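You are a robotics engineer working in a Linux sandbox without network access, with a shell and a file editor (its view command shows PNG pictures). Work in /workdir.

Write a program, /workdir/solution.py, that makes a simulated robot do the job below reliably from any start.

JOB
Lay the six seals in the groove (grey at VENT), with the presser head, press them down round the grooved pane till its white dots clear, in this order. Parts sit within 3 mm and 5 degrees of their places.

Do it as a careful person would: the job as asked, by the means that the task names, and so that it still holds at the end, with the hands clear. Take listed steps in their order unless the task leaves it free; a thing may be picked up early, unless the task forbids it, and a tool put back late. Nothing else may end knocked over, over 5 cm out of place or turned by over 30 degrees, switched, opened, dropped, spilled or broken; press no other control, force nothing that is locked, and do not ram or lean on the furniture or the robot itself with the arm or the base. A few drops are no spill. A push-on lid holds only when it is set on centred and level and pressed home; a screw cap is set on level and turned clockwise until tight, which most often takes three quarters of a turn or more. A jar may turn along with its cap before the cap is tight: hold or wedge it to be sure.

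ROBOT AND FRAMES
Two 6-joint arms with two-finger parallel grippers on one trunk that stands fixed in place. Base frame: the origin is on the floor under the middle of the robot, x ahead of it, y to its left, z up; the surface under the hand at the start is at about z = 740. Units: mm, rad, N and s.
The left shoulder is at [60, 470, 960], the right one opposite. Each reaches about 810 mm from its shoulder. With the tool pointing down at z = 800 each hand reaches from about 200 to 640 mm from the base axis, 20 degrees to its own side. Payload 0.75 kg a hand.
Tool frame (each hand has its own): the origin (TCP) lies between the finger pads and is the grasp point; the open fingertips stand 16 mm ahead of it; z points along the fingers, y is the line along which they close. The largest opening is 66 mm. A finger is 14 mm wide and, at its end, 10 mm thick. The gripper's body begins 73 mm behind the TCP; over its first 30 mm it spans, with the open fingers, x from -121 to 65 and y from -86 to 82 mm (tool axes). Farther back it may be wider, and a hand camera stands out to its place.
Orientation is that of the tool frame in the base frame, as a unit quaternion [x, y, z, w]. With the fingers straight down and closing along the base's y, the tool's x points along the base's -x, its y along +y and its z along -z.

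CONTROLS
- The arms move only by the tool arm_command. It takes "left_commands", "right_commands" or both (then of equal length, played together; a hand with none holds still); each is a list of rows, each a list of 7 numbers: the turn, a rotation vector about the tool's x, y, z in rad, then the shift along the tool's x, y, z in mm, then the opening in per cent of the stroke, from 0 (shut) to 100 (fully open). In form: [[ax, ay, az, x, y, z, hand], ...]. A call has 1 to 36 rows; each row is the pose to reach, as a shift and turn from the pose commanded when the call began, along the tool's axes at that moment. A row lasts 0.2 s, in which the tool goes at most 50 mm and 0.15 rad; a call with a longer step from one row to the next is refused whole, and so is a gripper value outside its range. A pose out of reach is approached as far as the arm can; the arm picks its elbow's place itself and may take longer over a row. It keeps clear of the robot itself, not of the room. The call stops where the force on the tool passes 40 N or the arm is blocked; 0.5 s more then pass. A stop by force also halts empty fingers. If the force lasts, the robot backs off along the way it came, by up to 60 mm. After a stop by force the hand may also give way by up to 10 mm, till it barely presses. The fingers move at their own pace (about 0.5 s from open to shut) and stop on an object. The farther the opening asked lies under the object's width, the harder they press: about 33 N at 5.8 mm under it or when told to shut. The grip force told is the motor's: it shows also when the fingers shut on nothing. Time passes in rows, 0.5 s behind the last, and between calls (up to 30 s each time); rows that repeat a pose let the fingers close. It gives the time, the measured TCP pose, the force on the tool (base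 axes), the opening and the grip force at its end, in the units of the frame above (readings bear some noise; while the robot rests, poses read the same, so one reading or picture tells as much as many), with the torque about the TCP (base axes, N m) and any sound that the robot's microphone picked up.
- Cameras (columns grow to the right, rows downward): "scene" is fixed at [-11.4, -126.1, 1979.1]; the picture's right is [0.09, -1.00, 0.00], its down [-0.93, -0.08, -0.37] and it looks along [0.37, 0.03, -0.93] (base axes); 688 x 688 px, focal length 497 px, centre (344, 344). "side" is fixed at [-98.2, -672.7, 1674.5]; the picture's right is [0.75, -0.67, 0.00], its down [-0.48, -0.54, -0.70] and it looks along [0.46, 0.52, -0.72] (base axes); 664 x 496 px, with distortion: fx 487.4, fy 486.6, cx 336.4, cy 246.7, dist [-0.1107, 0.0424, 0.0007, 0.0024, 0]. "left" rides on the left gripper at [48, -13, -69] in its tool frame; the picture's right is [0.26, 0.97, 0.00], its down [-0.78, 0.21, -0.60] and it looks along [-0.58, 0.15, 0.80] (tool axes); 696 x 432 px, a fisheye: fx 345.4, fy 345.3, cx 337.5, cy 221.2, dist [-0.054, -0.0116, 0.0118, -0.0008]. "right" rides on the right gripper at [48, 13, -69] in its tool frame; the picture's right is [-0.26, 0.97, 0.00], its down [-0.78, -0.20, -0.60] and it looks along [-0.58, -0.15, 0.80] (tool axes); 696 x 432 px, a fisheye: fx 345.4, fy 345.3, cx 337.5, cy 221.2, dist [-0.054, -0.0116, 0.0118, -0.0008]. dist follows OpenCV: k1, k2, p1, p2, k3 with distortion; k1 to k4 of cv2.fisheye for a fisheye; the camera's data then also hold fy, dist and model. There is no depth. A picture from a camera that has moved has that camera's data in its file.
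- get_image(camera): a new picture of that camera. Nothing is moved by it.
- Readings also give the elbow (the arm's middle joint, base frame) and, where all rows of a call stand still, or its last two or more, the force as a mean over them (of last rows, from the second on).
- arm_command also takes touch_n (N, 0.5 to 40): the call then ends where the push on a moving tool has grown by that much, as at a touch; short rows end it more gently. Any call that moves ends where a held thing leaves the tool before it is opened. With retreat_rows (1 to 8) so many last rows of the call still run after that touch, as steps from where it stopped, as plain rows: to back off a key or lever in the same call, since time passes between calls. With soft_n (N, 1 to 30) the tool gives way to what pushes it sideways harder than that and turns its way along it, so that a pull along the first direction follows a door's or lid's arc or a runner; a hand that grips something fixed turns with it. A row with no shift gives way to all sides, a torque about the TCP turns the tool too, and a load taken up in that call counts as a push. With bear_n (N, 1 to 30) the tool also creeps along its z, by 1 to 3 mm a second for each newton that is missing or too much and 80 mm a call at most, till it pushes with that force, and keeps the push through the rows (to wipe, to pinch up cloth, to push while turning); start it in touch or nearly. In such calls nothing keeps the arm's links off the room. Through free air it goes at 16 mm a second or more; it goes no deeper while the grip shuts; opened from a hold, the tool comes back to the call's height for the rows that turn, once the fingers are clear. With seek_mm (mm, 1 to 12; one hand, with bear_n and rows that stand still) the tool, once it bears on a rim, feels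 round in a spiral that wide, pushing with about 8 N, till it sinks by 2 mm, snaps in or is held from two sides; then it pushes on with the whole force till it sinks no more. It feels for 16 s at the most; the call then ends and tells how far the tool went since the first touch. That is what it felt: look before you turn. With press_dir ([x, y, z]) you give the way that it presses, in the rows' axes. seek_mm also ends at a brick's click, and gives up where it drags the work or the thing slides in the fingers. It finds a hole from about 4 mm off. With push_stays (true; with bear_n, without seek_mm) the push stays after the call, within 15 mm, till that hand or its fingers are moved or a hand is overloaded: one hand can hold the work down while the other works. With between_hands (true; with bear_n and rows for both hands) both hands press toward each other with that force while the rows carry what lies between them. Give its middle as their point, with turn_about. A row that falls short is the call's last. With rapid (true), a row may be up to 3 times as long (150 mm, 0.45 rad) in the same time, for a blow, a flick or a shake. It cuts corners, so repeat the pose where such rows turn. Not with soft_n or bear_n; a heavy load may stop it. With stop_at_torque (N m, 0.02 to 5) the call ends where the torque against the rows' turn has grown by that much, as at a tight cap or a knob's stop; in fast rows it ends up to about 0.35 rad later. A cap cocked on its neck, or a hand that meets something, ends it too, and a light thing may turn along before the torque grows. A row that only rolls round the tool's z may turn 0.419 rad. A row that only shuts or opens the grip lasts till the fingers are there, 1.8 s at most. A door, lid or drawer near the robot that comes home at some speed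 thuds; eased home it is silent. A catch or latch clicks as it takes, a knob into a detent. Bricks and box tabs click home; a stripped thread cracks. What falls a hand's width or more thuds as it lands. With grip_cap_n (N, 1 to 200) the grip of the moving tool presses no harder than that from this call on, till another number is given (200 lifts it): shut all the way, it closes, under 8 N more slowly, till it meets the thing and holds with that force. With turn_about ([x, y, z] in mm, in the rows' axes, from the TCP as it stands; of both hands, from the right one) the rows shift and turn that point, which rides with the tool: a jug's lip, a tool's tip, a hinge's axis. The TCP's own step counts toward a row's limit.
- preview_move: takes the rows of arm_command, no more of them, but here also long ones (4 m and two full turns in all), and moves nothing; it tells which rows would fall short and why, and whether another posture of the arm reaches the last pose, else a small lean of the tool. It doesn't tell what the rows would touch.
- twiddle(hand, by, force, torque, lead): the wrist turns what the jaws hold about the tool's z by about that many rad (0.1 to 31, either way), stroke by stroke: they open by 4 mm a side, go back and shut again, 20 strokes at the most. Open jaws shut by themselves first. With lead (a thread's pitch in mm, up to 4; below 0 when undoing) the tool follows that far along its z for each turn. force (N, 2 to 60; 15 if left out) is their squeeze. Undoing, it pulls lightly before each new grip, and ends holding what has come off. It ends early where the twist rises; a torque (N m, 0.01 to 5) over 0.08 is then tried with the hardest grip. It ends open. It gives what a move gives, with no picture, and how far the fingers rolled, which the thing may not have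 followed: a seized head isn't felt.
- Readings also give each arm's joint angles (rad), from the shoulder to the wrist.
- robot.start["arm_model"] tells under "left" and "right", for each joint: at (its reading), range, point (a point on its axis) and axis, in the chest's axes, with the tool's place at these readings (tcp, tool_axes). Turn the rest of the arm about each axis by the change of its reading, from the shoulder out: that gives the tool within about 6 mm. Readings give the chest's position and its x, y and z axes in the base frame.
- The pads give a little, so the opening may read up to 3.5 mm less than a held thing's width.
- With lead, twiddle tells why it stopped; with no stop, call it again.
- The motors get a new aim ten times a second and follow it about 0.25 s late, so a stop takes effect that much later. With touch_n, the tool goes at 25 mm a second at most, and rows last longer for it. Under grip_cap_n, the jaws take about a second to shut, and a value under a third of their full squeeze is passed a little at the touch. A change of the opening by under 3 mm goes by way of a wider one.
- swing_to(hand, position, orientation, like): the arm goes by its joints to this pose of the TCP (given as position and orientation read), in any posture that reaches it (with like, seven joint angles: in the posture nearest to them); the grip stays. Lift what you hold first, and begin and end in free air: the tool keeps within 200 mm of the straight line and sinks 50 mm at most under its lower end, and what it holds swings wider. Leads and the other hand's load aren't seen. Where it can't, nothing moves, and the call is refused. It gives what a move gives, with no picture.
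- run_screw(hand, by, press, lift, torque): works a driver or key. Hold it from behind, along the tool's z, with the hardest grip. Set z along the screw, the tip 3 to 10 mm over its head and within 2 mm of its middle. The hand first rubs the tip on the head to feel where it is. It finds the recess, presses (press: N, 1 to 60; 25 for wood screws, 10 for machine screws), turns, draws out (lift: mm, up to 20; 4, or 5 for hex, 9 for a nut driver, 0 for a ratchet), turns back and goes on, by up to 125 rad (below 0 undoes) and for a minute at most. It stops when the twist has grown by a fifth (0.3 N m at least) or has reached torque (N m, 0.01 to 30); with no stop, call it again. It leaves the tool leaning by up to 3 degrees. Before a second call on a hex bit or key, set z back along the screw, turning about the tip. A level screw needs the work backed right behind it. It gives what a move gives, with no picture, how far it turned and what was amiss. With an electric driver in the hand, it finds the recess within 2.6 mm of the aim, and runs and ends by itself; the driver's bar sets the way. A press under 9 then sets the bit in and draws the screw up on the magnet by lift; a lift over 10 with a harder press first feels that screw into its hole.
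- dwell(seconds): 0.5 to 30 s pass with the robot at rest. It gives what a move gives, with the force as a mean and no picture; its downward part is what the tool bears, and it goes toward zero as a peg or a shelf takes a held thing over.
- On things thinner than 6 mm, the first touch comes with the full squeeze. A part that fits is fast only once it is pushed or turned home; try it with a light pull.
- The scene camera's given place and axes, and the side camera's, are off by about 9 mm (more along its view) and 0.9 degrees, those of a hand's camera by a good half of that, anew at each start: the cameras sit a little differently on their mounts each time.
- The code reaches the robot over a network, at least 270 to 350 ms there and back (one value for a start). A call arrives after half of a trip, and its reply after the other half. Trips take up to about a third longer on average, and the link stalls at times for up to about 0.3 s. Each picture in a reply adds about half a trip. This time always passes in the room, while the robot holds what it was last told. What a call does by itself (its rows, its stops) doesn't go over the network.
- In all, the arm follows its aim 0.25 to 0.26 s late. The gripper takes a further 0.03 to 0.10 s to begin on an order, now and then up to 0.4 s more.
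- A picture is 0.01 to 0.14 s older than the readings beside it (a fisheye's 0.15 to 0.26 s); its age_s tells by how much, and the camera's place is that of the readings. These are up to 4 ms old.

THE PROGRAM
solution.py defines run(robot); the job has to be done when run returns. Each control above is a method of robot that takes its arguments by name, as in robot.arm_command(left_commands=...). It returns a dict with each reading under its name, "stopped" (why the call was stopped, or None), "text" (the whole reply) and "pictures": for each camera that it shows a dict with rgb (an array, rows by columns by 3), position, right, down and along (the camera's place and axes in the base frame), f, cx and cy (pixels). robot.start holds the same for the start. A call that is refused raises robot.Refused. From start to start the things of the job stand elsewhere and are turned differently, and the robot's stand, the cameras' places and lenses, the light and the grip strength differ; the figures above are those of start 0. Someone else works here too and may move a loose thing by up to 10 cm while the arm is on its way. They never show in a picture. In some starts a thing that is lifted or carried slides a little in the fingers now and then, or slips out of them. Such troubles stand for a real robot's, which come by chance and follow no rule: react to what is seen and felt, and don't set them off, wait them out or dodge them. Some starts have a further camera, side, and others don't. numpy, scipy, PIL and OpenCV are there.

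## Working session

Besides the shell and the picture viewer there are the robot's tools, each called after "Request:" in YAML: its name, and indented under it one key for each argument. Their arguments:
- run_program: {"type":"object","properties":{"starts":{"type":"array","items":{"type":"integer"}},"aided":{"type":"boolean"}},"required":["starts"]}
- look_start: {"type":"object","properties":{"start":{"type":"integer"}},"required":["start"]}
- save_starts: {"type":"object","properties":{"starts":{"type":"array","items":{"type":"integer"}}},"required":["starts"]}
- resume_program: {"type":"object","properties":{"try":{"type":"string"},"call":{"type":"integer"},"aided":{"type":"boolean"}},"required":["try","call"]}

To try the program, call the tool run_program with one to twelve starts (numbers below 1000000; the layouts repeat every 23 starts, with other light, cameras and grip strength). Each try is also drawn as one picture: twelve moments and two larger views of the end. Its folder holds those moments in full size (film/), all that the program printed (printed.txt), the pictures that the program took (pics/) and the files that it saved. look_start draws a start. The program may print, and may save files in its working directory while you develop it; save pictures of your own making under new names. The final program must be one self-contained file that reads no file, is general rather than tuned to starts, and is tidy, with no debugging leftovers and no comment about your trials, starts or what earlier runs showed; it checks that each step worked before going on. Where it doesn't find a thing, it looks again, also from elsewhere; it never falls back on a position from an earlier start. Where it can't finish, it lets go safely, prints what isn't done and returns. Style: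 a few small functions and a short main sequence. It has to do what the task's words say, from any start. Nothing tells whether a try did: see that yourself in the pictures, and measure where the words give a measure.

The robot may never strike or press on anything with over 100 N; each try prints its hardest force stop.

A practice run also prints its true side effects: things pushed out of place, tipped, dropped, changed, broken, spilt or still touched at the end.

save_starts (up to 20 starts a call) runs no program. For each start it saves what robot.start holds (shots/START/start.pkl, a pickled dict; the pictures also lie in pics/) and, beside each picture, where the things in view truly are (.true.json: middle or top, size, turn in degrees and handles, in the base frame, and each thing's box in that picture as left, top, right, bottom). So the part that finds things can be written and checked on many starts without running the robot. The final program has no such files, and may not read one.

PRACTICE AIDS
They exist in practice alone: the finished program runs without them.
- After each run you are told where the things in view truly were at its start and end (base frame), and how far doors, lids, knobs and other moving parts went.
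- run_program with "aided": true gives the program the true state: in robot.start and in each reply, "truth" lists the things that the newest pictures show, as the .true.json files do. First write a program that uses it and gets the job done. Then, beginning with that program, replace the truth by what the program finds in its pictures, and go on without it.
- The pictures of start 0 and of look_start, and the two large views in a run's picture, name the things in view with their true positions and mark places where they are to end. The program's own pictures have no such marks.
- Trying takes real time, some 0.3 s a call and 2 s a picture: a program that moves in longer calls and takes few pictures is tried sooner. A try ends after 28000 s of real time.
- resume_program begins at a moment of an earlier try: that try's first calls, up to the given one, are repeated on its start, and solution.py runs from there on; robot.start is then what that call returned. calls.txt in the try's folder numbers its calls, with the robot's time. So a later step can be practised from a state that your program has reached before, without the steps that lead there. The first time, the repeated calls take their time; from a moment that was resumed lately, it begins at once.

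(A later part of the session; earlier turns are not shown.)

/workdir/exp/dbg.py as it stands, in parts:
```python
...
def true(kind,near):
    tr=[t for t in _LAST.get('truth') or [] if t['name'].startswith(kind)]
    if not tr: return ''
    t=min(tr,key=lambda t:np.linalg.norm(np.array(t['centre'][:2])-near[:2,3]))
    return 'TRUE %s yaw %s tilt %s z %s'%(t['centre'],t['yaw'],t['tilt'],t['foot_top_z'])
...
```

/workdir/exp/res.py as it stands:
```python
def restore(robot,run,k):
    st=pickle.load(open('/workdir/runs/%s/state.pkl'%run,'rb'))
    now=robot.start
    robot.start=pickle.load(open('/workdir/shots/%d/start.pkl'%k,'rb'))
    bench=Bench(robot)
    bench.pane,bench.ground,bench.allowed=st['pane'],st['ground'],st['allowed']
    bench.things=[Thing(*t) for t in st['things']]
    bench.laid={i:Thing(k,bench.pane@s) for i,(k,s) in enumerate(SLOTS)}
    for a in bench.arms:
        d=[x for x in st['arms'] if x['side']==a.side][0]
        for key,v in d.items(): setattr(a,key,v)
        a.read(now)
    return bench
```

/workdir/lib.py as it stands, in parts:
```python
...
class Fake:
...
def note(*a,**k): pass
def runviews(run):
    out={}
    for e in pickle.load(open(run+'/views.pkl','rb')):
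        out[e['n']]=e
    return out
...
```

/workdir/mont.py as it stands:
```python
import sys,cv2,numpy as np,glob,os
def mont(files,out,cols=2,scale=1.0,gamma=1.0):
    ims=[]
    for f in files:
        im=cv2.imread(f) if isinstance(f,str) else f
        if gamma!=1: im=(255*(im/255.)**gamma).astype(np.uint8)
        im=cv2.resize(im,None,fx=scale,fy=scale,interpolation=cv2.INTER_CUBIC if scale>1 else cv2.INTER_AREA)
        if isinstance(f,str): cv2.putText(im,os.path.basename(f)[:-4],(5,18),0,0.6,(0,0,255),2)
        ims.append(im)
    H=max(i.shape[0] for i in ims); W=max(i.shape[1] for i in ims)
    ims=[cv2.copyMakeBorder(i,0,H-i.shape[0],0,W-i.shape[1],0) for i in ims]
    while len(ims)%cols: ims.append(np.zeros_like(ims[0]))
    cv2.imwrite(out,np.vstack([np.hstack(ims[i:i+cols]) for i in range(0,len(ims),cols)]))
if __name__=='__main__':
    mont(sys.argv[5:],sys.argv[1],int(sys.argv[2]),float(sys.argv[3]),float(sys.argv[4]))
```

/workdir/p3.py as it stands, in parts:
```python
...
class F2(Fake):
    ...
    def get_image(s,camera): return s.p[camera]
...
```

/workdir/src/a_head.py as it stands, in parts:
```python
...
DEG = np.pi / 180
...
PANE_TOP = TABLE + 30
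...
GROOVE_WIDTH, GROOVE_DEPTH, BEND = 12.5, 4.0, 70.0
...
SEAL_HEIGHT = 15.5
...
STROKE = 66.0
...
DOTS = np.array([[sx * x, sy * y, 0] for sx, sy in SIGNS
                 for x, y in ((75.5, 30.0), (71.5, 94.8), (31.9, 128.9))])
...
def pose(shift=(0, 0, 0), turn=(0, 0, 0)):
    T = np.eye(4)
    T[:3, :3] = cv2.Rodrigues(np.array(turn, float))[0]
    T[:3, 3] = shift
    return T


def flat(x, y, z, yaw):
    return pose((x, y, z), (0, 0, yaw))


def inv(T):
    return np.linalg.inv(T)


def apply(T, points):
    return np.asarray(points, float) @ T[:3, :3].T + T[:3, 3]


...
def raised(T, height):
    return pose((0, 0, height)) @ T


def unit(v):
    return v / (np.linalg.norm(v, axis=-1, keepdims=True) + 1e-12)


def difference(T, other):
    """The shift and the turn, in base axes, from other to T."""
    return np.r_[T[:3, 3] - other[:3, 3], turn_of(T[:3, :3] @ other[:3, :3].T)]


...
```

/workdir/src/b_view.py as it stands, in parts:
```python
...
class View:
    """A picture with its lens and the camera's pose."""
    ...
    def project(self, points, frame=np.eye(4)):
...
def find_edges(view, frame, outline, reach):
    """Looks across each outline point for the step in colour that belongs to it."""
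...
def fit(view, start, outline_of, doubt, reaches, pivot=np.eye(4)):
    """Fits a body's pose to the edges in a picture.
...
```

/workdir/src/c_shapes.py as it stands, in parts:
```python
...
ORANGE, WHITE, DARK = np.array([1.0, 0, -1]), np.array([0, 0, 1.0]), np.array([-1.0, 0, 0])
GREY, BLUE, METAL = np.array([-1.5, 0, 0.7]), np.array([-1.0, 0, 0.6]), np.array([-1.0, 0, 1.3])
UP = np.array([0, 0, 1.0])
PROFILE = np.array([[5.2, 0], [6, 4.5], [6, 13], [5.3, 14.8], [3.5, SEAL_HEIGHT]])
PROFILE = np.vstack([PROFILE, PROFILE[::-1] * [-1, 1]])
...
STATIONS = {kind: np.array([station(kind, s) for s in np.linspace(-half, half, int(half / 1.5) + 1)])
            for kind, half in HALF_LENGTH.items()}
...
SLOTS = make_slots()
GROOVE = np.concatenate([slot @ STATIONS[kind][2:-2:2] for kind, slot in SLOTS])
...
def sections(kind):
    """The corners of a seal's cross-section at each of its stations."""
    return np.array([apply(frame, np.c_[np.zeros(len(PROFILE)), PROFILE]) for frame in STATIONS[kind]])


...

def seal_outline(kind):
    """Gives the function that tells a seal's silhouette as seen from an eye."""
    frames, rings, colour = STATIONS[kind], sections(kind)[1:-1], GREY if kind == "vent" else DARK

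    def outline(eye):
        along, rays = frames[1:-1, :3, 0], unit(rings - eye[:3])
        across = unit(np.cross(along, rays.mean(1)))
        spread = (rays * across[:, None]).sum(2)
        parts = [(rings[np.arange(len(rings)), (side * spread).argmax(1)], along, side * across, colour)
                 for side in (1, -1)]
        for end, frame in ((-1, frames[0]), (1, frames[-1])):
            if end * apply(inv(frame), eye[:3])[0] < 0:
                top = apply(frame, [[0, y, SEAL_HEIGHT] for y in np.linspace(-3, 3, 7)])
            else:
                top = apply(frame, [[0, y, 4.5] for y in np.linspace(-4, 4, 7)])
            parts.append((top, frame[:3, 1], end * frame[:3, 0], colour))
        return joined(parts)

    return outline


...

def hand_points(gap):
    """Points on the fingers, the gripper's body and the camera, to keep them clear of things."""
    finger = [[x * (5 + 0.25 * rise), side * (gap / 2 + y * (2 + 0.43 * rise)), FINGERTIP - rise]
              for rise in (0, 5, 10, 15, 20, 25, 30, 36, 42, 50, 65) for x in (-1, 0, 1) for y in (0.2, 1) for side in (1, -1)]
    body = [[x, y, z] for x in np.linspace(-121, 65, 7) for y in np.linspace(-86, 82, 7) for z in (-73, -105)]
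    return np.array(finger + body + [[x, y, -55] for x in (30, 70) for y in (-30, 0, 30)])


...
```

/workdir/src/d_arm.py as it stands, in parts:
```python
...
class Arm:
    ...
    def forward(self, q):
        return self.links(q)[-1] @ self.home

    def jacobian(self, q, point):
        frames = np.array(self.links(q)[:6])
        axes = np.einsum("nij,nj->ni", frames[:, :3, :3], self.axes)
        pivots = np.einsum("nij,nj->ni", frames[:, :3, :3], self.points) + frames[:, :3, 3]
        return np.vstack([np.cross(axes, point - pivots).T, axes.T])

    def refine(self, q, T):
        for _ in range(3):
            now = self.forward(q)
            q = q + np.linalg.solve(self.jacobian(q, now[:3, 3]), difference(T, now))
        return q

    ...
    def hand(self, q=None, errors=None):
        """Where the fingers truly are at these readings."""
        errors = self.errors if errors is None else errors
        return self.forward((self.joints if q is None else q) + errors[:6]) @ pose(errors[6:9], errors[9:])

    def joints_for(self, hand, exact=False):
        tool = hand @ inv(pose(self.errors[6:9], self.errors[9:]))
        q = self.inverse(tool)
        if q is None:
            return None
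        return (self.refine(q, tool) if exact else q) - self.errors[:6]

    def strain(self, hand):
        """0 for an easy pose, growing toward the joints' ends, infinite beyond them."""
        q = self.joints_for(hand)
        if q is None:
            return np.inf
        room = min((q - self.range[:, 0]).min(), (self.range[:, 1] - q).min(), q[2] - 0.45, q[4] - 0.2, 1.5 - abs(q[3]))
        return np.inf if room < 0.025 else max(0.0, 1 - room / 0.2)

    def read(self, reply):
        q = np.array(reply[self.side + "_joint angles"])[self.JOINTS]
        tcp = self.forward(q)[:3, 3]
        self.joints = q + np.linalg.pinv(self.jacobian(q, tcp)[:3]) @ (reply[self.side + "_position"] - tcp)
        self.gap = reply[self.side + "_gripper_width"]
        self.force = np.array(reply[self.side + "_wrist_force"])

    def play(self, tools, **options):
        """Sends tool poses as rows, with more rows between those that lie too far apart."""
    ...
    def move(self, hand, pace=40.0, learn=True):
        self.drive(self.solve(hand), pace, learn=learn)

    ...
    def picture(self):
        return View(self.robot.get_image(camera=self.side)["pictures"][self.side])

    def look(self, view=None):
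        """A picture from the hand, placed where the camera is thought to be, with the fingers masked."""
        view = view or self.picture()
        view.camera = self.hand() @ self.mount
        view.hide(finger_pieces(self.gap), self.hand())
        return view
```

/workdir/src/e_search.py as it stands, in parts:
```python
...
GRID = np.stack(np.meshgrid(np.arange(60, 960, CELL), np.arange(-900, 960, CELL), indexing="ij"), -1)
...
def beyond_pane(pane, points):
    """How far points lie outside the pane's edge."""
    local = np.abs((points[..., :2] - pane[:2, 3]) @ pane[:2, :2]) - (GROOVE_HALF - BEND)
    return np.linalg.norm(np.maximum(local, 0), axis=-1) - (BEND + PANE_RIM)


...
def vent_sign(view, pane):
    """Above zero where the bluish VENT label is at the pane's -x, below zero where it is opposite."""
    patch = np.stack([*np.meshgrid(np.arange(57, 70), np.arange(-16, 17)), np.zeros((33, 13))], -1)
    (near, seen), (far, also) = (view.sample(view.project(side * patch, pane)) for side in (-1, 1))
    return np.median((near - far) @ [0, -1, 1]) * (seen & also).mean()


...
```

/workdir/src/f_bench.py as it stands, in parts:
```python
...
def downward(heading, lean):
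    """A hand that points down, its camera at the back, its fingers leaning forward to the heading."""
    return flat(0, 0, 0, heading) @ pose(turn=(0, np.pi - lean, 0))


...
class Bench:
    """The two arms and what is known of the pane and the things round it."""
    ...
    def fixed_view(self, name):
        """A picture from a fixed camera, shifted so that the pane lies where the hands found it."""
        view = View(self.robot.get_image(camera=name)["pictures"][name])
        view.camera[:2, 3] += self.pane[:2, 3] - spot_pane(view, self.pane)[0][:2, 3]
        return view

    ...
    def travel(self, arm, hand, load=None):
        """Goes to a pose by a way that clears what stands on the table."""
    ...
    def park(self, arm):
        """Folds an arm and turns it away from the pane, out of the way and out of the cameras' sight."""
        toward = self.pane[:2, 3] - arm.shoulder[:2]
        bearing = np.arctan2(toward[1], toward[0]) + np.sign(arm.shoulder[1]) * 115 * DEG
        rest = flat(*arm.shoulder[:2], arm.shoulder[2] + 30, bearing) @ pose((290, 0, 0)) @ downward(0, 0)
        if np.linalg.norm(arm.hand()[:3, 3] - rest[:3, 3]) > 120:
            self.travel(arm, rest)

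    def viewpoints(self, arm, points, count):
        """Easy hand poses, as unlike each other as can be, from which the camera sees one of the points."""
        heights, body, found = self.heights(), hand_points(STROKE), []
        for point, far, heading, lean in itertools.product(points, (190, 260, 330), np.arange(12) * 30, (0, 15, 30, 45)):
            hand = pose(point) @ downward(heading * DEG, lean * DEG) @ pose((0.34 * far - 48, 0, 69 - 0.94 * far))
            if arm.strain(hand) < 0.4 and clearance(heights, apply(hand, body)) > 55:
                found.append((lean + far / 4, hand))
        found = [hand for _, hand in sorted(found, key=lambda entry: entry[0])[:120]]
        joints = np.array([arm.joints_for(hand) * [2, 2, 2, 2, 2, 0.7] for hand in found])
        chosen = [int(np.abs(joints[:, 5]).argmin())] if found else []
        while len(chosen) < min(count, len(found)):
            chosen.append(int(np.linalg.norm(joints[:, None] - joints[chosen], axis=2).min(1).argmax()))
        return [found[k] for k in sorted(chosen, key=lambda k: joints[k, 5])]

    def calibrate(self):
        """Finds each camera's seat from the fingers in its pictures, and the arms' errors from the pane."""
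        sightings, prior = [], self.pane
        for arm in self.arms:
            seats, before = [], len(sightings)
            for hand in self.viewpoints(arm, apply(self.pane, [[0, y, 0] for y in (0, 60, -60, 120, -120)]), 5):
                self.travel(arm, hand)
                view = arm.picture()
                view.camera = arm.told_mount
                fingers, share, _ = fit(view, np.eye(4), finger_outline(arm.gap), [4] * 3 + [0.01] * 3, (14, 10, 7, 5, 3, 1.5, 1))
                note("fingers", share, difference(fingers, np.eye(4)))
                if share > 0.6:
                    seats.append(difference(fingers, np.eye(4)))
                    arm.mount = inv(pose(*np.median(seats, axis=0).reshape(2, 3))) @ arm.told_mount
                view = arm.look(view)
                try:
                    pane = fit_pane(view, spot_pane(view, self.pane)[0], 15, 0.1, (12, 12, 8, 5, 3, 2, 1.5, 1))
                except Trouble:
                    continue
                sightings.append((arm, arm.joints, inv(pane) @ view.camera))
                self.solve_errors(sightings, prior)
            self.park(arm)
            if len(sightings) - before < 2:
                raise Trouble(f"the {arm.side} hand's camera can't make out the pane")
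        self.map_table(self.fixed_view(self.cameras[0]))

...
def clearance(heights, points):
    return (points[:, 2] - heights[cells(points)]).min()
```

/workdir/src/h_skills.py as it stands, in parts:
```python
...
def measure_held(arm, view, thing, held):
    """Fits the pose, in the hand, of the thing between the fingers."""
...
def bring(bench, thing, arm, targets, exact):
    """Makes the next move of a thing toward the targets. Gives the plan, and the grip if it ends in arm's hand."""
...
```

View /workdir/v/a.png

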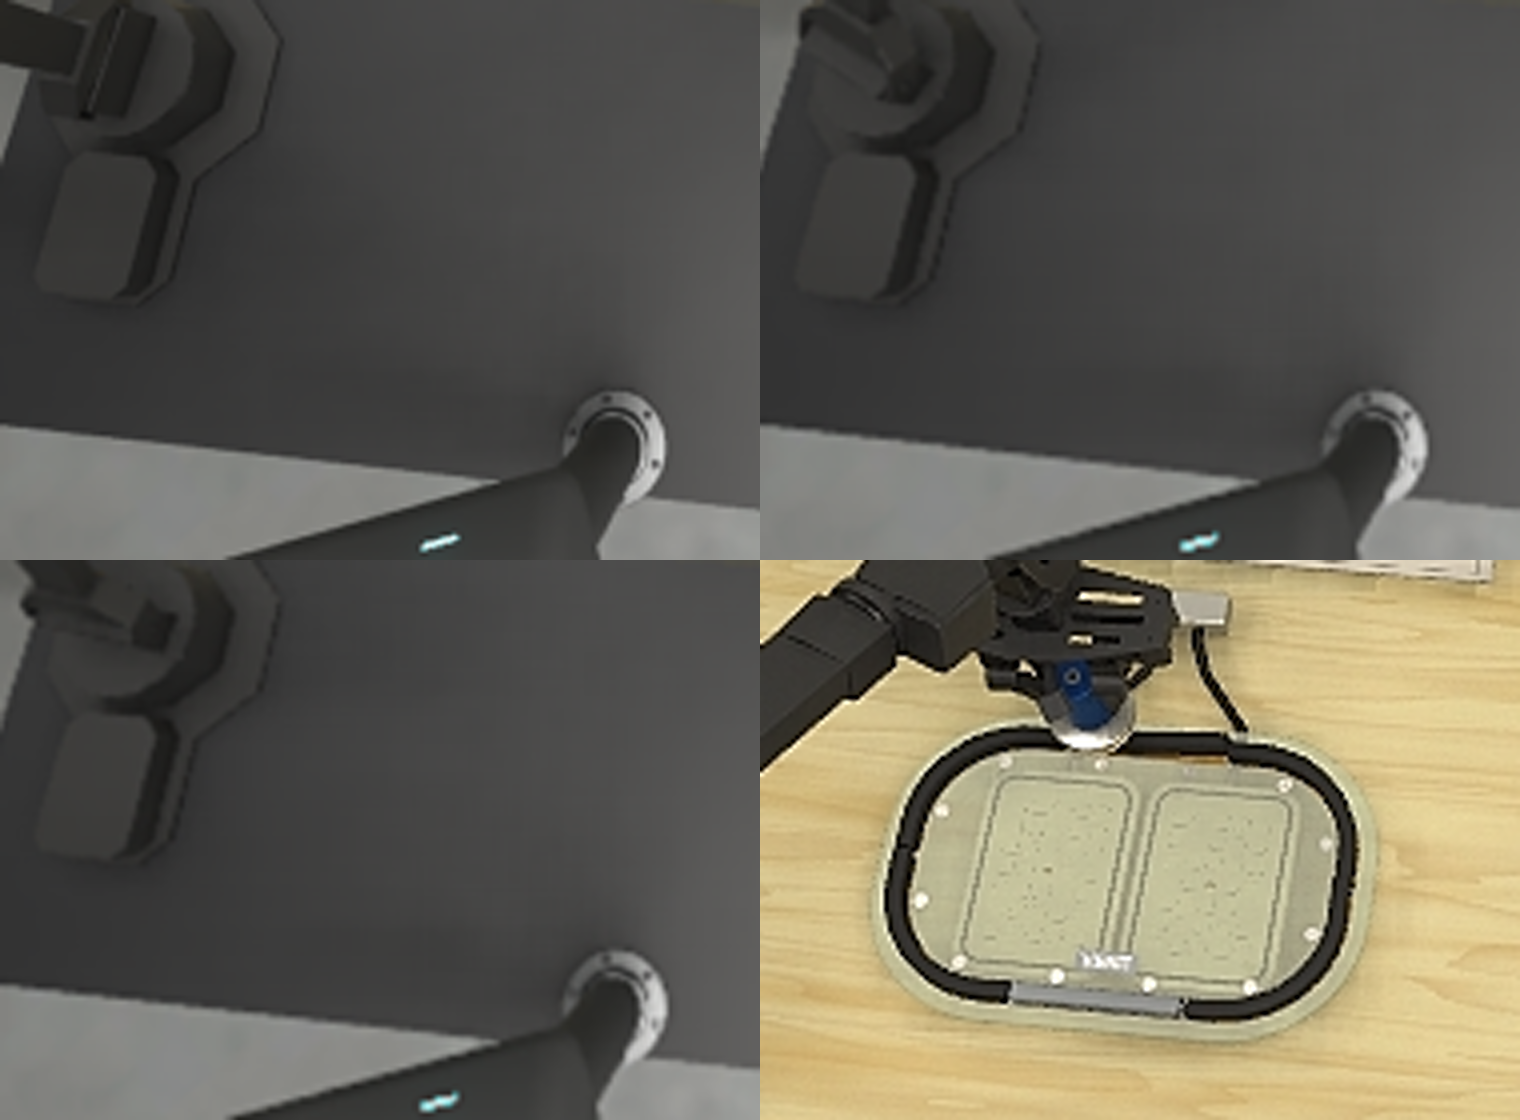

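```bash
cd /workdir; cat > exp/e9b.py <<'E'
def run(robot):
    bench=restore(robot,'014_start0',0)
    arm=bench.arms[0]
    presser=bench.things[0]
    spots=[bench.pane@GROOVE[np.linalg.norm(GROOVE[:,:2,3]-d[:2],axis=1).argmin()]@pose((0,0,SEAL_HEIGHT)) for d in DOTS]
    tg=[flat(*spots[0][:3,3],y) for y in np.arange(0,360,30)*DEG]
    for _ in range(3):
        plan,held=bring(bench,presser,arm,tg,False)
        if held is not None: break
    bench.things=[]
    order=[1,2,8,7,6,9,10,11,5,4]
    C=np.array([4.5,4.5,4.5,20,20,20])*1e-6
    data=[]
    for k,force in zip(order,(3,6,9,12,15,18,21,24,27,0)):
        cands=[flat(*spots[k][:3,3],y) for y in np.arange(0,360,15)*DEG]
        spot=min(cands,key=lambda T:arm.strain(T@inv(held))+(abs(arm.joints_for(T@inv(held))[5]-arm.joints[5]) if arm.joints_for(T@inv(held)) is not None else 0)*0.1)
        bench.travel(arm,raised(spot,22)@inv(held),(presser,held))
        held=measure_held(arm,arm.look(),presser,held)
        arm.move(raised(spot,7)@inv(held),10)
        arm.move(raised(spot,-1)@inv(held),3,learn=False)
        q=arm.joints
        r=robot.dwell(seconds=0.5)
        note('TOUCH',k,DOTS[k],difference(arm.hand()@held,spot)[:3],r['left_wrist_force'],r['left_torque'])
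        data.append((q,arm.refine(q,arm.aim)-q,r['left_wrist_force'],r['left_torque']))
        torque=-force*arm.jacobian(q,spot[:3,3])[2]
        base=arm.refine(q,arm.aim)
        arm.play([arm.forward(base+u*C*torque) for u in (0.3,0.6,1,1,1,1)])
        r=robot.dwell(seconds=0.5)
        q=arm.joints
        data.append((q,arm.refine(q,arm.aim)-q,r['left_wrist_force'],r['left_torque']))
        d=difference(arm.hand()@held,spot)
        note('PRESS',k,force,d[:3],d[3:]/DEG,r['left_wrist_force'],r['left_torque'],data[-1][1]*1000)
        arm.move(raised(spot,22)@inv(held),10,learn=False)
    bench.park(arm)
    robot.get_image(camera='scene')
    robot.get_image(camera='side')
    pickle.dump(data,open('data.pkl','wb'))
    note(_LAST['truth'])
E
cat exp/res.py exp/e9b.py > exp/e9.py; ./mk.sh exp/e9.py; cat mk.sh
```

```text
#!/bin/bash
cat src/[a-y]_*.py $1 exp/dbg.py > solution.py
```

Request:
resume_program:
  try: "014_start0"
  call: 216
  aided: true

```text
start 0: the program ran to its end; ended at 617 s after 96 calls; force stops 1, the hardest at 40 N; side effects: none; picture: runs/016_start0/film.png
truly, at the start (base frame, mm): corner seal middle [556.0, 27.0, 748.0], turned 130.0 degrees; corner seal middle [505.0, 501.0, 748.0], turned 41.0 degrees; corner seal middle [365.0, 410.0, 748.0], turned 9.0 degrees; corner seal middle [391.0, 53.0, 748.0], turned 145.0 degrees; straight seal middle [358.0, -142.0, 748.0], turned 15.0 degrees; vent seal middle [450.0, 635.0, 748.0], turned -10.0 degrees; presser head middle [539.0, -106.0, 769.0], turned -65.0 degrees; grooved pane middle [449.0, 260.0, 766.0], turned -90.0 degrees; seal leaflet middle [797.0, 260.0, 873.0], turned -90.0 degrees
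truly, at the end (base frame, mm): corner seal middle [392.0, 145.0, 775.0], turned 137.0 degrees; corner seal middle [507.0, 373.0, 774.0], turned -45.0 degrees; corner seal middle [391.0, 374.0, 774.0], turned 45.0 degrees; corner seal middle [507.0, 147.0, 774.0], turned -135.0 degrees; straight seal middle [539.0, 258.0, 779.0], turned 90.0 degrees; vent seal middle [358.0, 260.0, 774.0], turned 90.0 degrees; presser head middle [485.0, 115.0, 811.0], turned -63.0 degrees; grooved pane middle [449.0, 260.0, 766.0], turned -90.0 degrees; seal leaflet middle [797.0, 260.0, 873.0], turned -90.0 degrees
Traceback (most recent call last):
  File "solution.py", line 1219, in run
    try: _run(Spy(robot))
         ~~~~^^^^^^^^^^^^
  File "solution.py", line 1169, in run
    arm.play([arm.forward(base+u*C*torque) for u in (0.3,0.6,1,1,1,1)])
    ~~~~~~~~^^^^^^^^^^^^^^^^^^^^^^^^^^^^^^^^^^^^^^^^^^^^^^^^^^^^^^^^^^^
  File "solution.py", line 442, in play
    raise Trouble(reply["stopped"])
<run_path>.Trouble: stopped in row 5 (left hand): the force on the tool passed its limit at 40 N (the readings are from after the stop); the commanded pose is now the measured one
```

```bash
cd /workdir; grep -E "TOUCH|PRESS|STOP|SOUND|held" runs/016_start0/out.txt; tail -22 runs/016_start0/out.txt | head -12; ls runs/016_start0/pics | grep png; P=runs/016_start0/pics; python mont.py v/a.png 2 1.0 0.7 $(ls $P/*left.png | tail -8)
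```

```text
#11 t462 [v3] held 0.69 36 [-1.98 -0.3   0.35] [ 0.41  1.08 -0.96]
#28 t506 [v6] held 0.68 36 [ 0.83 -0.12  0.98] [-0.16 -0.86 -0.03]
#31 t512  TOUCH 1 [71.5 94.8  0. ] [-0.09 -0.22  1.27] [-0.7, 0.6, 6.9] [0.09, 0.29, 0.06]
#33 t515  PRESS 1 3 [0.48 0.05 0.84] [-0.18 -0.17  0.08] [-2.4, 0.4, 9.4] [0.11, 0.08, 0.06] [ 0.69 15.82 11.18 -6.55 -7.96  7.66]
#36 t519 [v7] held 0.64 34 [ 0.02  0.08 -0.01] [-0.33 -0.04 -0.05]
#39 t524  TOUCH 2 [ 31.9 128.9   0. ] [0.77 0.27 0.84] [0.9, -1.0, 6.5] [-0.1, 0.12, 0.08]
#41 t528  PRESS 2 6 [1.16 0.6  0.44] [-0.11 -0.44 -0.21] [4.7, -1.0, 14.4] [0.02, 0.06, -0.03] [-2.28 22.6  12.75 -6.12 -2.35  2.09]
#44 t531 [v8] held 0.68 36 [-0.01  0.1   0.07] [-0.19  0.2  -0.02]
#47 t537  TOUCH 8 [-31.9 128.9   0. ] [ 0.6  -0.54  0.91] [-5.6, 2.2, 7.4] [0.07, 0.18, 0.03]
#49 t541  PRESS 8 9 [ 2.05 -0.48  0.66] [ 0.03 -0.5  -0.17] [-1.7, 1.5, 14.7] [-0.03, -0.27, 0.01] [-2.25 29.99 13.39 -3.8  -5.81  3.69]
#52 t545 [v9] held 0.72 38 [-0.02  0.16 -0.02] [-0.11 -0.24  0.02]
#55 t551  TOUCH 7 [-71.5  94.8   0. ] [ 0.37 -0.19  0.84] [-1.3, 0.3, 8.6] [0.29, 0.11, 0.03]
#57 t554  PRESS 7 12 [ 0.59 -0.25  0.34] [-0.21 -0.43 -0.24] [2.2, -2.0, 21.0] [0.37, -0.04, 0.0] [ 0.33 37.26 14.3  -0.43 -1.98  5.12]
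#60 t558 [v10] held 0.60 32 [-0.2   0.04  0.06] [-0.17 -0.48 -0.03]
#63 t564  TOUCH 6 [-75.5  30.    0. ] [ 1.02 -0.36  0.06] [-0.7, -1.1, 7.3] [0.29, 0.18, 0.01]
#65 t567  PRESS 6 15 [ 0.93 -0.09 -0.33] [-0.07 -0.2   0.15] [1.7, -1.5, 22.6] [0.39, 0.05, 0.12] [-0.21 37.33 21.14  7.19 -7.53 -8.47]
#68 t571 [v11] held 0.63 33 [-0.03 -0.2  -0.13] [ 0.16 -0.67  0.04]
#71 t577  TOUCH 9 [-75.5 -30.    0. ] [ 0.44 -0.01 -0.16] [-0.6, -0.1, 6.1] [0.31, 0.12, -0.01]
#73 t580  PRESS 9 18 [ 0.34  0.35 -0.33] [-0.12 -0.2  -0.22] [0.7, -1.9, 24.3] [0.44, -0.17, -0.01] [-0.95 45.24 21.04  8.69 -5.59 -2.72]
#76 t584 [v12] held 0.73 38 [ 0.04 -0.02 -0.13] [ 0.01 -0.46  0.01]
#79 t589  TOUCH 10 [-71.5 -94.8   0. ] [ 1.1  -1.    0.39] [0.9, -1.1, 6.0] [0.01, 0.1, 0.06]
#81 t593  PRESS 10 21 [ 1.28 -0.72  0.08] [-0.28 -0.29 -0.07] [5.1, -4.1, 29.1] [-0.14, -0.01, 0.08] [ 1.63 52.31 28.05  4.85 -6.63 -5.59]
#84 t596 [v13] held 0.69 36 [-0.01 -0.11 -0.02] [ 0.06 -0.26  0.02]
#87 t602  TOUCH 11 [ -31.9 -128.9    0. ] [ 1.4  -1.42  3.73] [-4.3, 3.8, 8.5] [0.28, 0.04, 0.02]
#89 t605  PRESS 11 24 [ 0.69 -2.53  1.53] [-0.59 -0.58 -0.18] [6.0, -6.9, 35.3] [0.23, -0.14, 0.09] [-2.32 68.32 29.21  3.65 -2.99  2.55]
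#92 t609 [v14] held 0.78 40 [-0.22  0.13  0.39] [ 0.24 -2.88  0.3 ]
#95 t615  TOUCH 5 [  31.9 -128.9    0. ] [ 0.91 -1.08 -0.46] [8.2, -7.5, 7.7] [0.31, 0.05, 0.01]
#96 t617  STOP stopped in row 5 (left hand): the force on the tool passed its limit at 40 N (the readings are from after the stop); the commanded pose is now the measured one
#85 t598     drive l [416. 110. 820.] bow 0.00 err [-0.4 -0.  -0.1] [ 0.1  0.1 -0.2] way [ -2  26   5   2 -31  -1] dq [ 1  1 -2  0  4 -2] lag [ -3   5   7   9 -13  -1] F [-2  1  2] w 31.00
#86 t600     drive l [418. 108. 817.] bow 0.00 err [ 1.3 -1.3  4.7] [-0.2 -0.2 -0.1] way [ -1  11   8   0 -22   1] dq [ 0 -5 -8  0  7 -1] lag [  0  11  14   6 -18   2] F [-4  4  7] w 31.00
#87 t602  TOUCH 11 [ -31.9 -128.9    0. ] [ 1.4  -1.42  3.73] [-4.3, 3.8, 8.5] [0.28, 0.04, 0.02]
#89 t605  PRESS 11 24 [ 0.69 -2.53  1.53] [-0.59 -0.58 -0.18] [6.0, -6.9, 35.3] [0.23, -0.14, 0.09] [-2.32 68.32 29.21  3.65 -2.99  2.55]
#90 t607     drive l [418. 109. 834.] bow 0.00 err [ 1.3 -0.5 -1.6] [ 0.  -0.1 -0.1] way [ -2 -27 -23  -2  65   4] dq [-1  6 -6 -1 -1 -1] lag [ -2 -45   1   5  -2   2] F [ 1 -1 -9] w 31.40
#91 t609     drive l [487. 110. 834.] bow 0 err [-0.6  0.7 -1.2] [ 0.  -0.1 -0.2] way [ -87  212 -409   -4  201  -77] dq [ 0 -5 13 -1 -9 -3] lag [ -2   9 -18   5   6  -3] F [-14  12  -1] w 30.80
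#92 t609 [v14] held 0.78 40 [-0.22  0.13  0.39] [ 0.24 -2.88  0.3 ]
#93 t611     drive l [489. 108. 822.] bow 0.00 err [ 0.9 -1.7  1. ] [-0.1 -0.2 -0.1] way [-10  70 -87  29  61  -5] dq [  2   5 -13  -1   4   0] lag [-4  2 -2 10 -1 -5] F [-17  14  -1] w 30.80
#94 t614     drive l [489. 109. 813.] bow 0.00 err [ 1.  -1.1  0.5] [-0.   0.2 -0.2] way [ -2   5  21   1 -22  -1] dq [ -1  11 -24   2  15  -3] lag [ -3  -7  30   7 -21  -2] F [10 -8  8] w 30.80
#95 t615  TOUCH 5 [  31.9 -128.9    0. ] [ 0.91 -1.08 -0.46] [8.2, -7.5, 7.7] [0.31, 0.05, 0.01]
#96 t617  STOP stopped in row 5 (left hand): the force on the tool passed its limit at 40 N (the readings are from after the stop); the commanded pose is now the measured one
#96 t617  Traceback (most recent call last):
260_right.png
262_right.png
269_right.png
279_left.png
281_left.png
287_left.png
296_left.png
304_left.png
313_left.png
321_left.png
330_left.png
338_left.png
346_left.png
355_left.png
```

View /workdir/v/a.png

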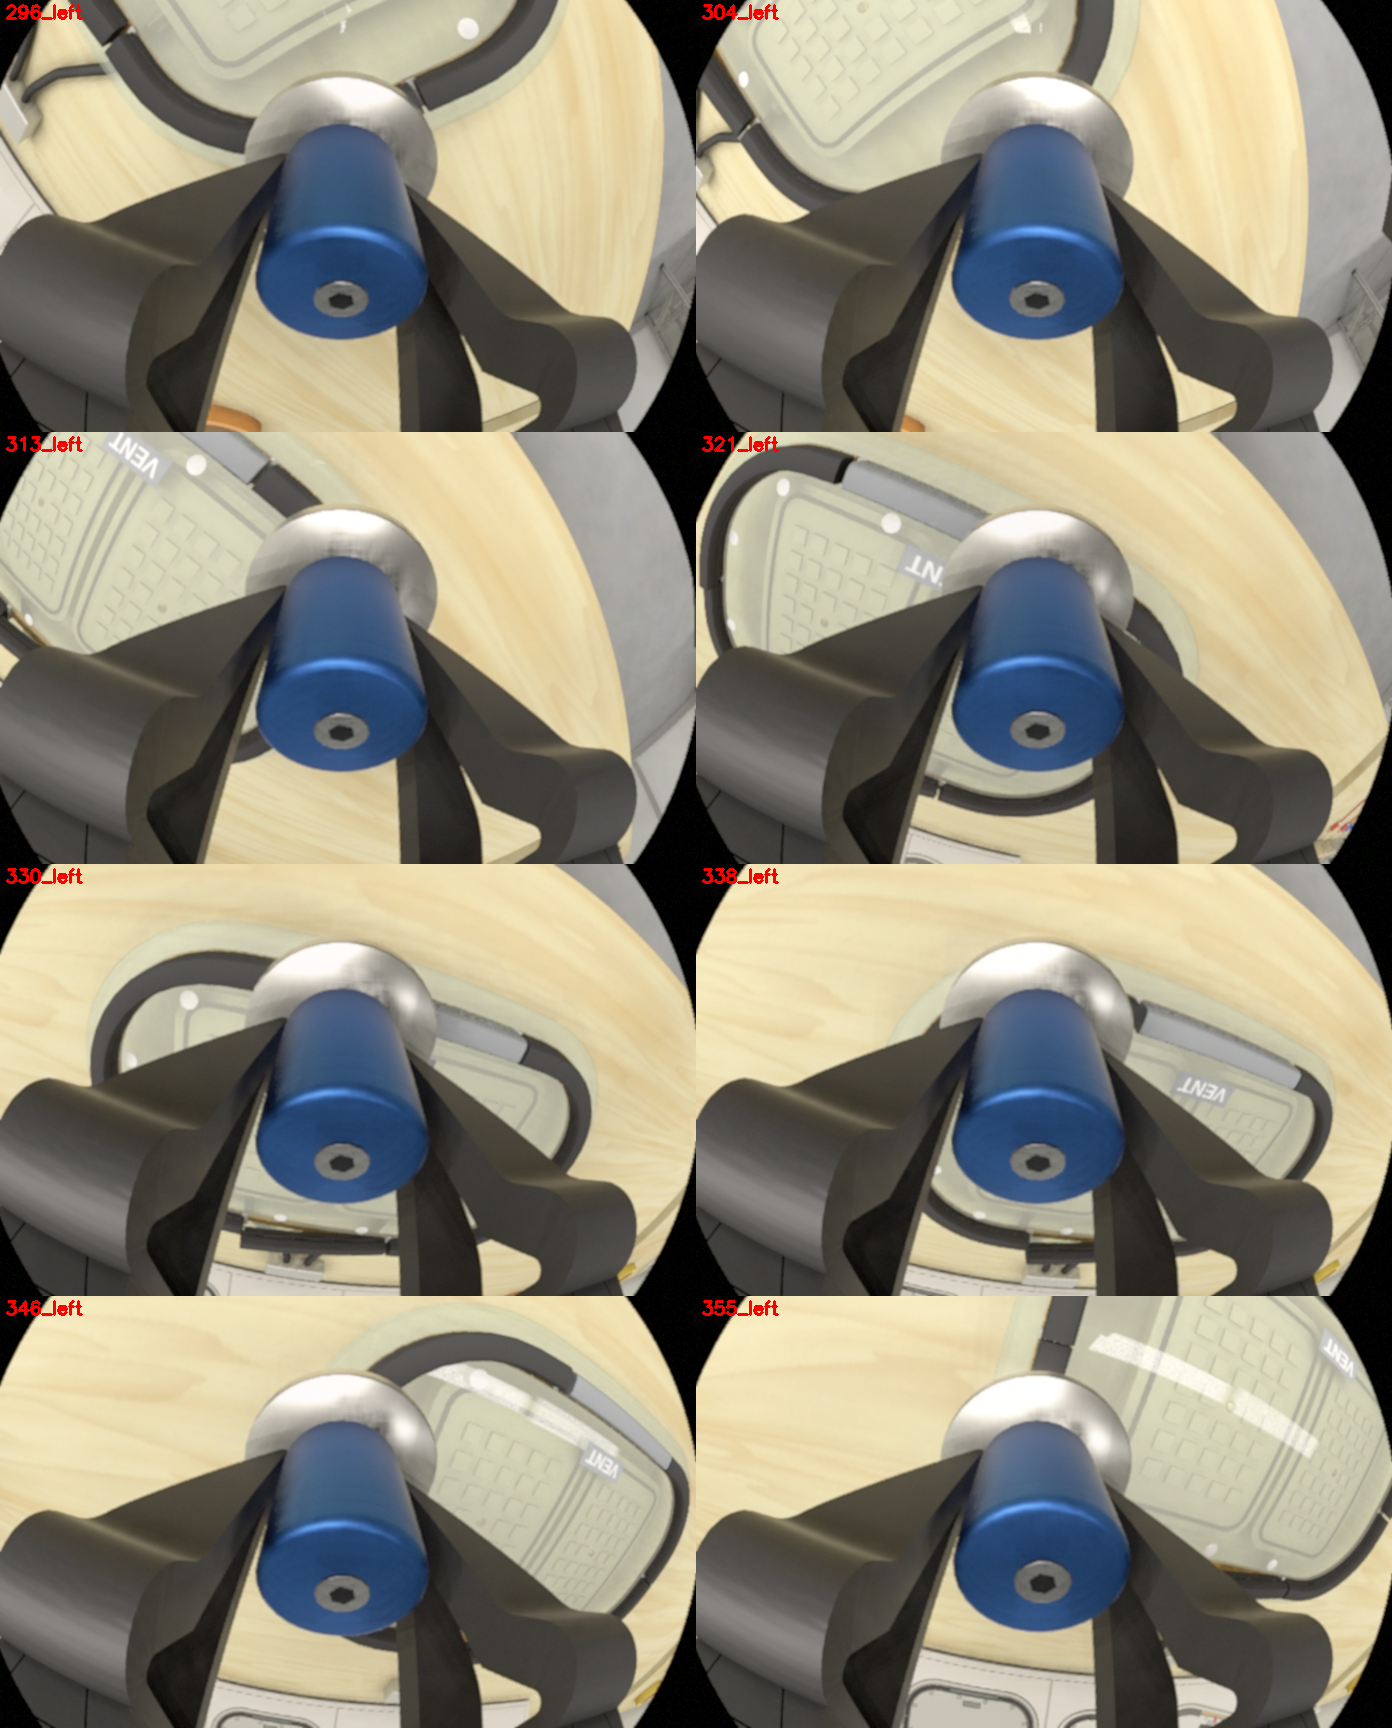

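```bash
cd /workdir; python - <<'E'
import cv2,numpy as np,glob
from mont import mont
f=sorted(glob.glob('runs/016_start0/film/*'))[-1]
im=cv2.imread(f); print(im.shape)
a=cv2.resize(im[150:250,190:320],None,fx=6,fy=6,interpolation=cv2.INTER_CUBIC)
im=cv2.imread('runs/016_start0/pics/346_left.png')
b=cv2.resize(im[10:160,350:610],None,fx=3,fy=3,interpolation=cv2.INTER_CUBIC)
im=cv2.imread('runs/016_start0/pics/355_left.png')
c=cv2.resize(im[0:200,300:560],None,fx=3,fy=3,interpolation=cv2.INTER_CUBIC)
mont([a,b,c],'v/a.png',2)
from lib import *
E=runviews('runs/016_start0')
for n,e in E.items():
    print(n,e['call'],[(t['centre'],t['yaw'],t['tilt'],t['foot_top_z']) for t in e['truth'] or [] if 'corner' in t['name'] and t['centre'][1]<200 and t['centre'][0]<450])
print(E[14]['truth'][-2:])
E
```

```text
(400, 640, 3)
1 (3, 'right') [([392.0, 146.0, 775.0], 137.0, 4, [765.0, 786.0])]
2 (5, 'right') [([392.0, 146.0, 775.0], 137.0, 4, [765.0, 786.0])]
3 (11, 'right') [([392.0, 146.0, 775.0], 137.0, 4, [765.0, 786.0])]
4 (20, 'left') [([392.0, 146.0, 775.0], 137.0, 4, [765.0, 786.0])]
5 (22, 'left') [([392.0, 146.0, 775.0], 137.0, 4, [765.0, 786.0])]
6 (28, 'left') [([392.0, 146.0, 775.0], 137.0, 4, [765.0, 786.0])]
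7 (36, 'left') [([392.0, 146.0, 775.0], 137.0, 4, [765.0, 786.0])]
8 (44, 'left') [([392.0, 146.0, 775.0], 137.0, 4, [765.0, 786.0])]
9 (52, 'left') [([392.0, 146.0, 775.0], 137.0, 4, [765.0, 786.0])]
10 (60, 'left') [([392.0, 146.0, 775.0], 137.0, 4, [765.0, 786.0])]
11 (68, 'left') [([392.0, 146.0, 775.0], 137.0, 4, [765.0, 786.0])]
12 (76, 'left') [([392.0, 146.0, 775.0], 137.0, 4, [765.0, 786.0])]
13 (84, 'left') [([391.0, 146.0, 775.0], 137.0, 3, [765.0, 786.0])]
14 (92, 'left') [([392.0, 145.0, 775.0], 137.0, 4, [765.0, 786.0])]
[{'name': 'grooved pane', 'centre': [449.0, 260.0, 766.0], 'size': [328.0, 218.0, 9.0], 'yaw': -90.0, 'tilt': 0, 'foot_top_z': [761.0, 770.0]}, {'name': 'seal leaflet', 'centre': [797.0, 260.0, 873.0], 'size': [420.0, 193.0, 265.0], 'yaw': -90.0, 'tilt': 0, 'foot_top_z': [740.0, 1005.0]}]
```

View /workdir/v/a.png

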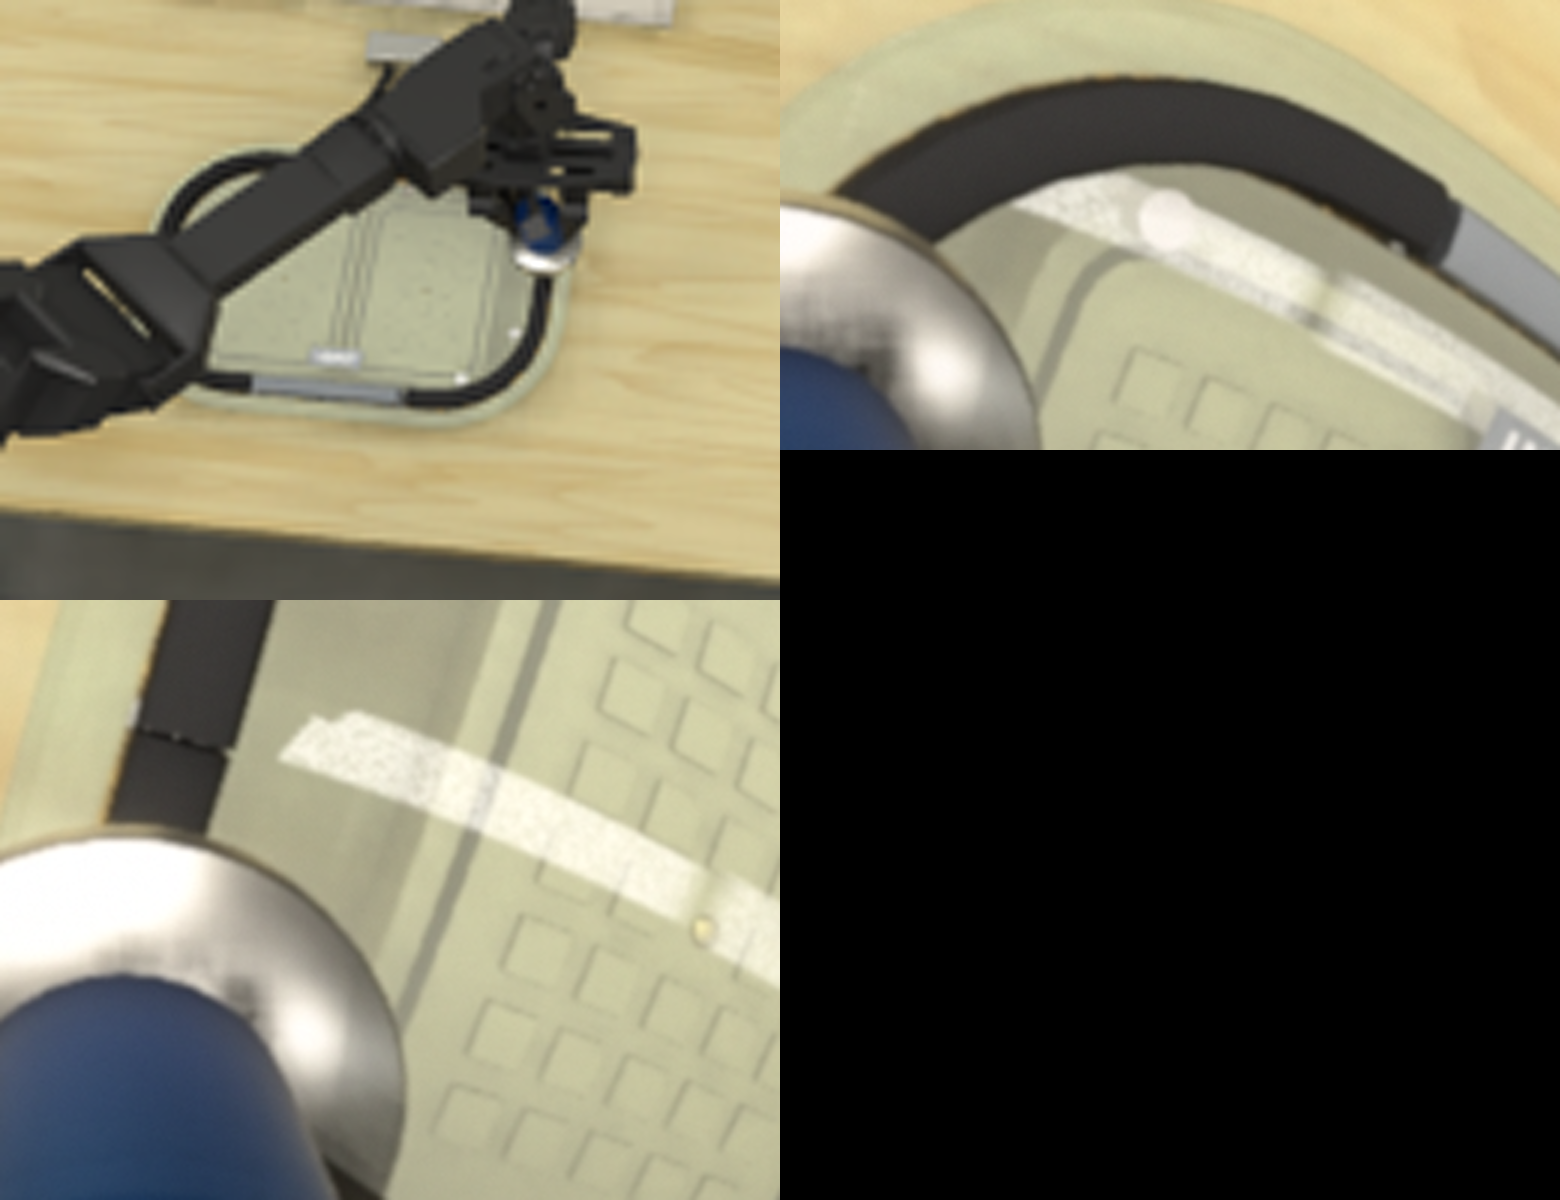

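```bash
cd /workdir; python - <<'E'
import re
p='src/c_shapes.py'; s=open(p).read()
s=s.replace('''def seal_outline(kind):
    """Gives the function that tells a seal's silhouette as seen from an eye."""
    frames, rings, colour = STATIONS[kind], sections(kind)[1:-1], GREY if kind == "vent" else DARK
''','''def seal_outline(kind, sunk=0.0):
    """Gives the function that tells a seal's silhouette, above the height sunk, as seen from an eye."""
    frames, colour = STATIONS[kind], GREY if kind == "vent" else DARK
    rings = sections(kind)[1:-1, PROFILE[:, 1] >= sunk]
''')
s=s.replace("PROFILE = np.array([[5.2, 0], [6, 4.5],","PROFILE = np.array([[5.2, 0], [6, 4.5],")
s=s.replace('''


def hand_points''','''
def hand_points''')
open(p,'w').write(s)
p='src/f_bench.py'; s=open(p).read()
old=s[s.index("    def viewpoints("):s.index("    def calibrate(")]
new='''    def stands(self, arm, points):
        """Easy hand poses from which the camera sees one of the points, the steepest and nearest first."""
        heights, body, found = self.heights(), hand_points(STROKE), []
        for point, far, heading, lean in itertools.product(points, (190, 260, 330), np.arange(12) * 30, (0, 15, 30, 45)):
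            hand = pose(point) @ downward(heading * DEG, lean * DEG) @ pose((0.34 * far - 48, 0, 69 - 0.94 * far))
            if arm.strain(hand) < 0.4 and clearance(heights, apply(hand, body)) > 55:
                found.append((lean + far / 4, hand))
        return [hand for _, hand in sorted(found, key=lambda entry: entry[0])]

    def viewpoints(self, arm, count):
        """Hand poses, as unlike each other as can be, from which the camera sees the pane."""
        found = self.stands(arm, apply(self.pane, [[0, y, 0] for y in (0, 60, -60, 120, -120)]))[:120]
        joints = np.array([arm.joints_for(hand) * [2, 2, 2, 2, 2, 0.7] for hand in found])
        chosen = [int(np.abs(joints[:, 5]).argmin())] if found else []
        while len(chosen) < min(count, len(found)):
            chosen.append(int(np.linalg.norm(joints[:, None] - joints[chosen], axis=2).min(1).argmax()))
        return [found[k] for k in sorted(chosen, key=lambda k: joints[k, 5])]

'''
s=s.replace(old,new)
s=s.replace("self.viewpoints(arm, apply(self.pane, [[0, y, 0] for y in (0, 60, -60, 120, -120)]), 5)","self.viewpoints(arm, 5)")
open(p,'w').write(s)
E
cat > src/i_check.py <<'E'


# ---------------------------------------------------------------- checking

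def side_views(bench, arm, index):
    """Hand poses that show the height of both ends of a laid seal, the best first."""
    kind, slot = SLOTS[index]
    ends = bench.pane @ slot @ STATIONS[kind][[3, -4]]

    def merit(hand):
        rays = ends[:, :3, 3] - (hand @ arm.mount)[:3, 3]
        return (np.abs(unit(np.cross(ends[:, :3, 0], rays))[:, 2]) / np.linalg.norm(rays, axis=1) ** 0.5).min()

    return sorted(bench.stands(arm, [ends[:, :3, 3].mean(0)]), key=merit, reverse=True)


def excess_height(view, kind, place):
    """How much higher than a seated seal each end stands above the pane, told from its breadth in the picture."""
    outline_of_seated, count = seal_outline(kind, GROOVE_DEPTH), len(STATIONS[kind]) - 2
    place = fit(view, place, outline_of_seated, [2, 2, 1, 1e-4, 1e-4, 0.01], (5, 3))[0]
    outline = [column[:2 * count] for column in outline_of_seated(inv(place) @ view.camera[:, 3])]
    edges, normals, found, _ = find_edges(view, place, outline, 6)
    at = view.project(outline[0], place)
    excess, per_mm = (((pixels - at) * normals).sum(1).reshape(2, count) for pixels in (edges, view.project(outline[0] + UP, place)))
    heights = np.where(found.reshape(2, count).all(0), excess.sum(0) / np.abs(per_mm).mean(0), np.nan)
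    note("height", kind, heights[::2].round(1), np.abs(per_mm).mean(0)[[2, -3]], true(kind, place), view=view, items=[(place, outline_of_seated)])
    return [np.nanmedian(end) if np.isfinite(end).sum() > 3 else np.nan for end in (heights[1:10], heights[-10:-1])]
E
cat > exp/e10b.py <<'E'
def run(robot):
    bench=restore(robot,'014_start0',0)
    arm=bench.arms[0]
    arm.opening=STROKE
    for i,(kind,slot) in enumerate(SLOTS):
        st=side_views(bench,arm,i)
        for hand in st[:1]+st[2:3]+st[6:7]:
            bench.travel(arm,hand)
            note('SEATED',i,excess_height(arm.look(),kind,bench.pane@slot))
    for hand in bench.viewpoints(arm,3):
        bench.travel(arm,hand)
        note('dots',view=arm.look(),items=[(bench.pane,pane_outline)])
    bench.park(arm)
    note('scene',view=bench.fixed_view('scene'))
    note('side',view=bench.fixed_view('side'))
E
cat exp/res.py exp/e10b.py > exp/e10.py; ./mk.sh exp/e10.py; export OMP_NUM_THREADS=1 OPENBLAS_NUM_THREADS=1; python - <<'E'
from lib import *
for k in (0,3,7,12,18):
    r=Fake(k); b=Bench(r)
    v=View(r.start['pictures']['scene']); b.pane=b.pane@flat(0,0,0,np.pi*(vent_sign(v,b.pane)<0))
    b.ground[beyond_pane(b.pane, GRID) < 1.5] = PANE_TOP
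    arm=b.arms[0]
    out=[]
    for i,(kind,slot) in enumerate(SLOTS):
        st=side_views(b,arm,i)
        ends = b.pane @ slot @ STATIONS[kind][[3, -4]]
        rays = ends[:, :3, 3] - (st[0] @ arm.mount)[:3, 3]
        out.append((len(st),np.abs(unit(np.cross(ends[:, :3, 0], rays))[:, 2]).round(2).tolist(),np.linalg.norm(rays,axis=1).round().tolist()))
    print(k,b.pane[:2,3],out)
E
```

```text
0 [459. 240.] [(99, [0.91, 0.83], [278.0, 257.0]), (65, [0.79, 0.71], [207.0, 192.0]), (108, [0.79, 0.71], [207.0, 192.0]), (92, [0.79, 0.71], [207.0, 192.0]), (71, [0.76, 0.76], [194.0, 200.0]), (107, [0.87, 0.87], [218.0, 173.0])]
3 [447. 213.] [(95, [0.91, 0.84], [277.0, 257.0]), (62, [0.79, 0.71], [207.0, 193.0]), (109, [0.79, 0.71], [207.0, 193.0]), (87, [0.79, 0.71], [207.0, 193.0]), (69, [0.9, 0.9], [263.0, 268.0]), (108, [0.9, 0.9], [200.0, 194.0])]
7 [444. 201.] [(95, [0.9, 0.83], [277.0, 256.0]), (59, [0.79, 0.71], [206.0, 192.0]), (111, [0.79, 0.71], [206.0, 192.0]), (84, [0.79, 0.71], [206.0, 192.0]), (68, [0.9, 0.9], [262.0, 267.0]), (109, [0.9, 0.9], [199.0, 193.0])]
12 [465. 204.] [(89, [0.91, 0.84], [278.0, 257.0]), (51, [0.79, 0.71], [207.0, 192.0]), (105, [0.79, 0.71], [207.0, 192.0]), (86, [0.79, 0.71], [207.0, 192.0]), (64, [0.91, 0.91], [263.0, 267.0]), (105, [0.91, 0.91], [200.0, 194.0])]
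18 [357. 273.] [(109, [0.91, 0.82], [279.0, 255.0]), (94, [0.79, 0.7], [207.0, 191.0]), (116, [0.91, 0.82], [279.0, 255.0]), (108, [0.91, 0.82], [279.0, 255.0]), (100, [0.76, 0.76], [194.0, 198.0]), (112, [0.9, 0.9], [198.0, 195.0])]
```

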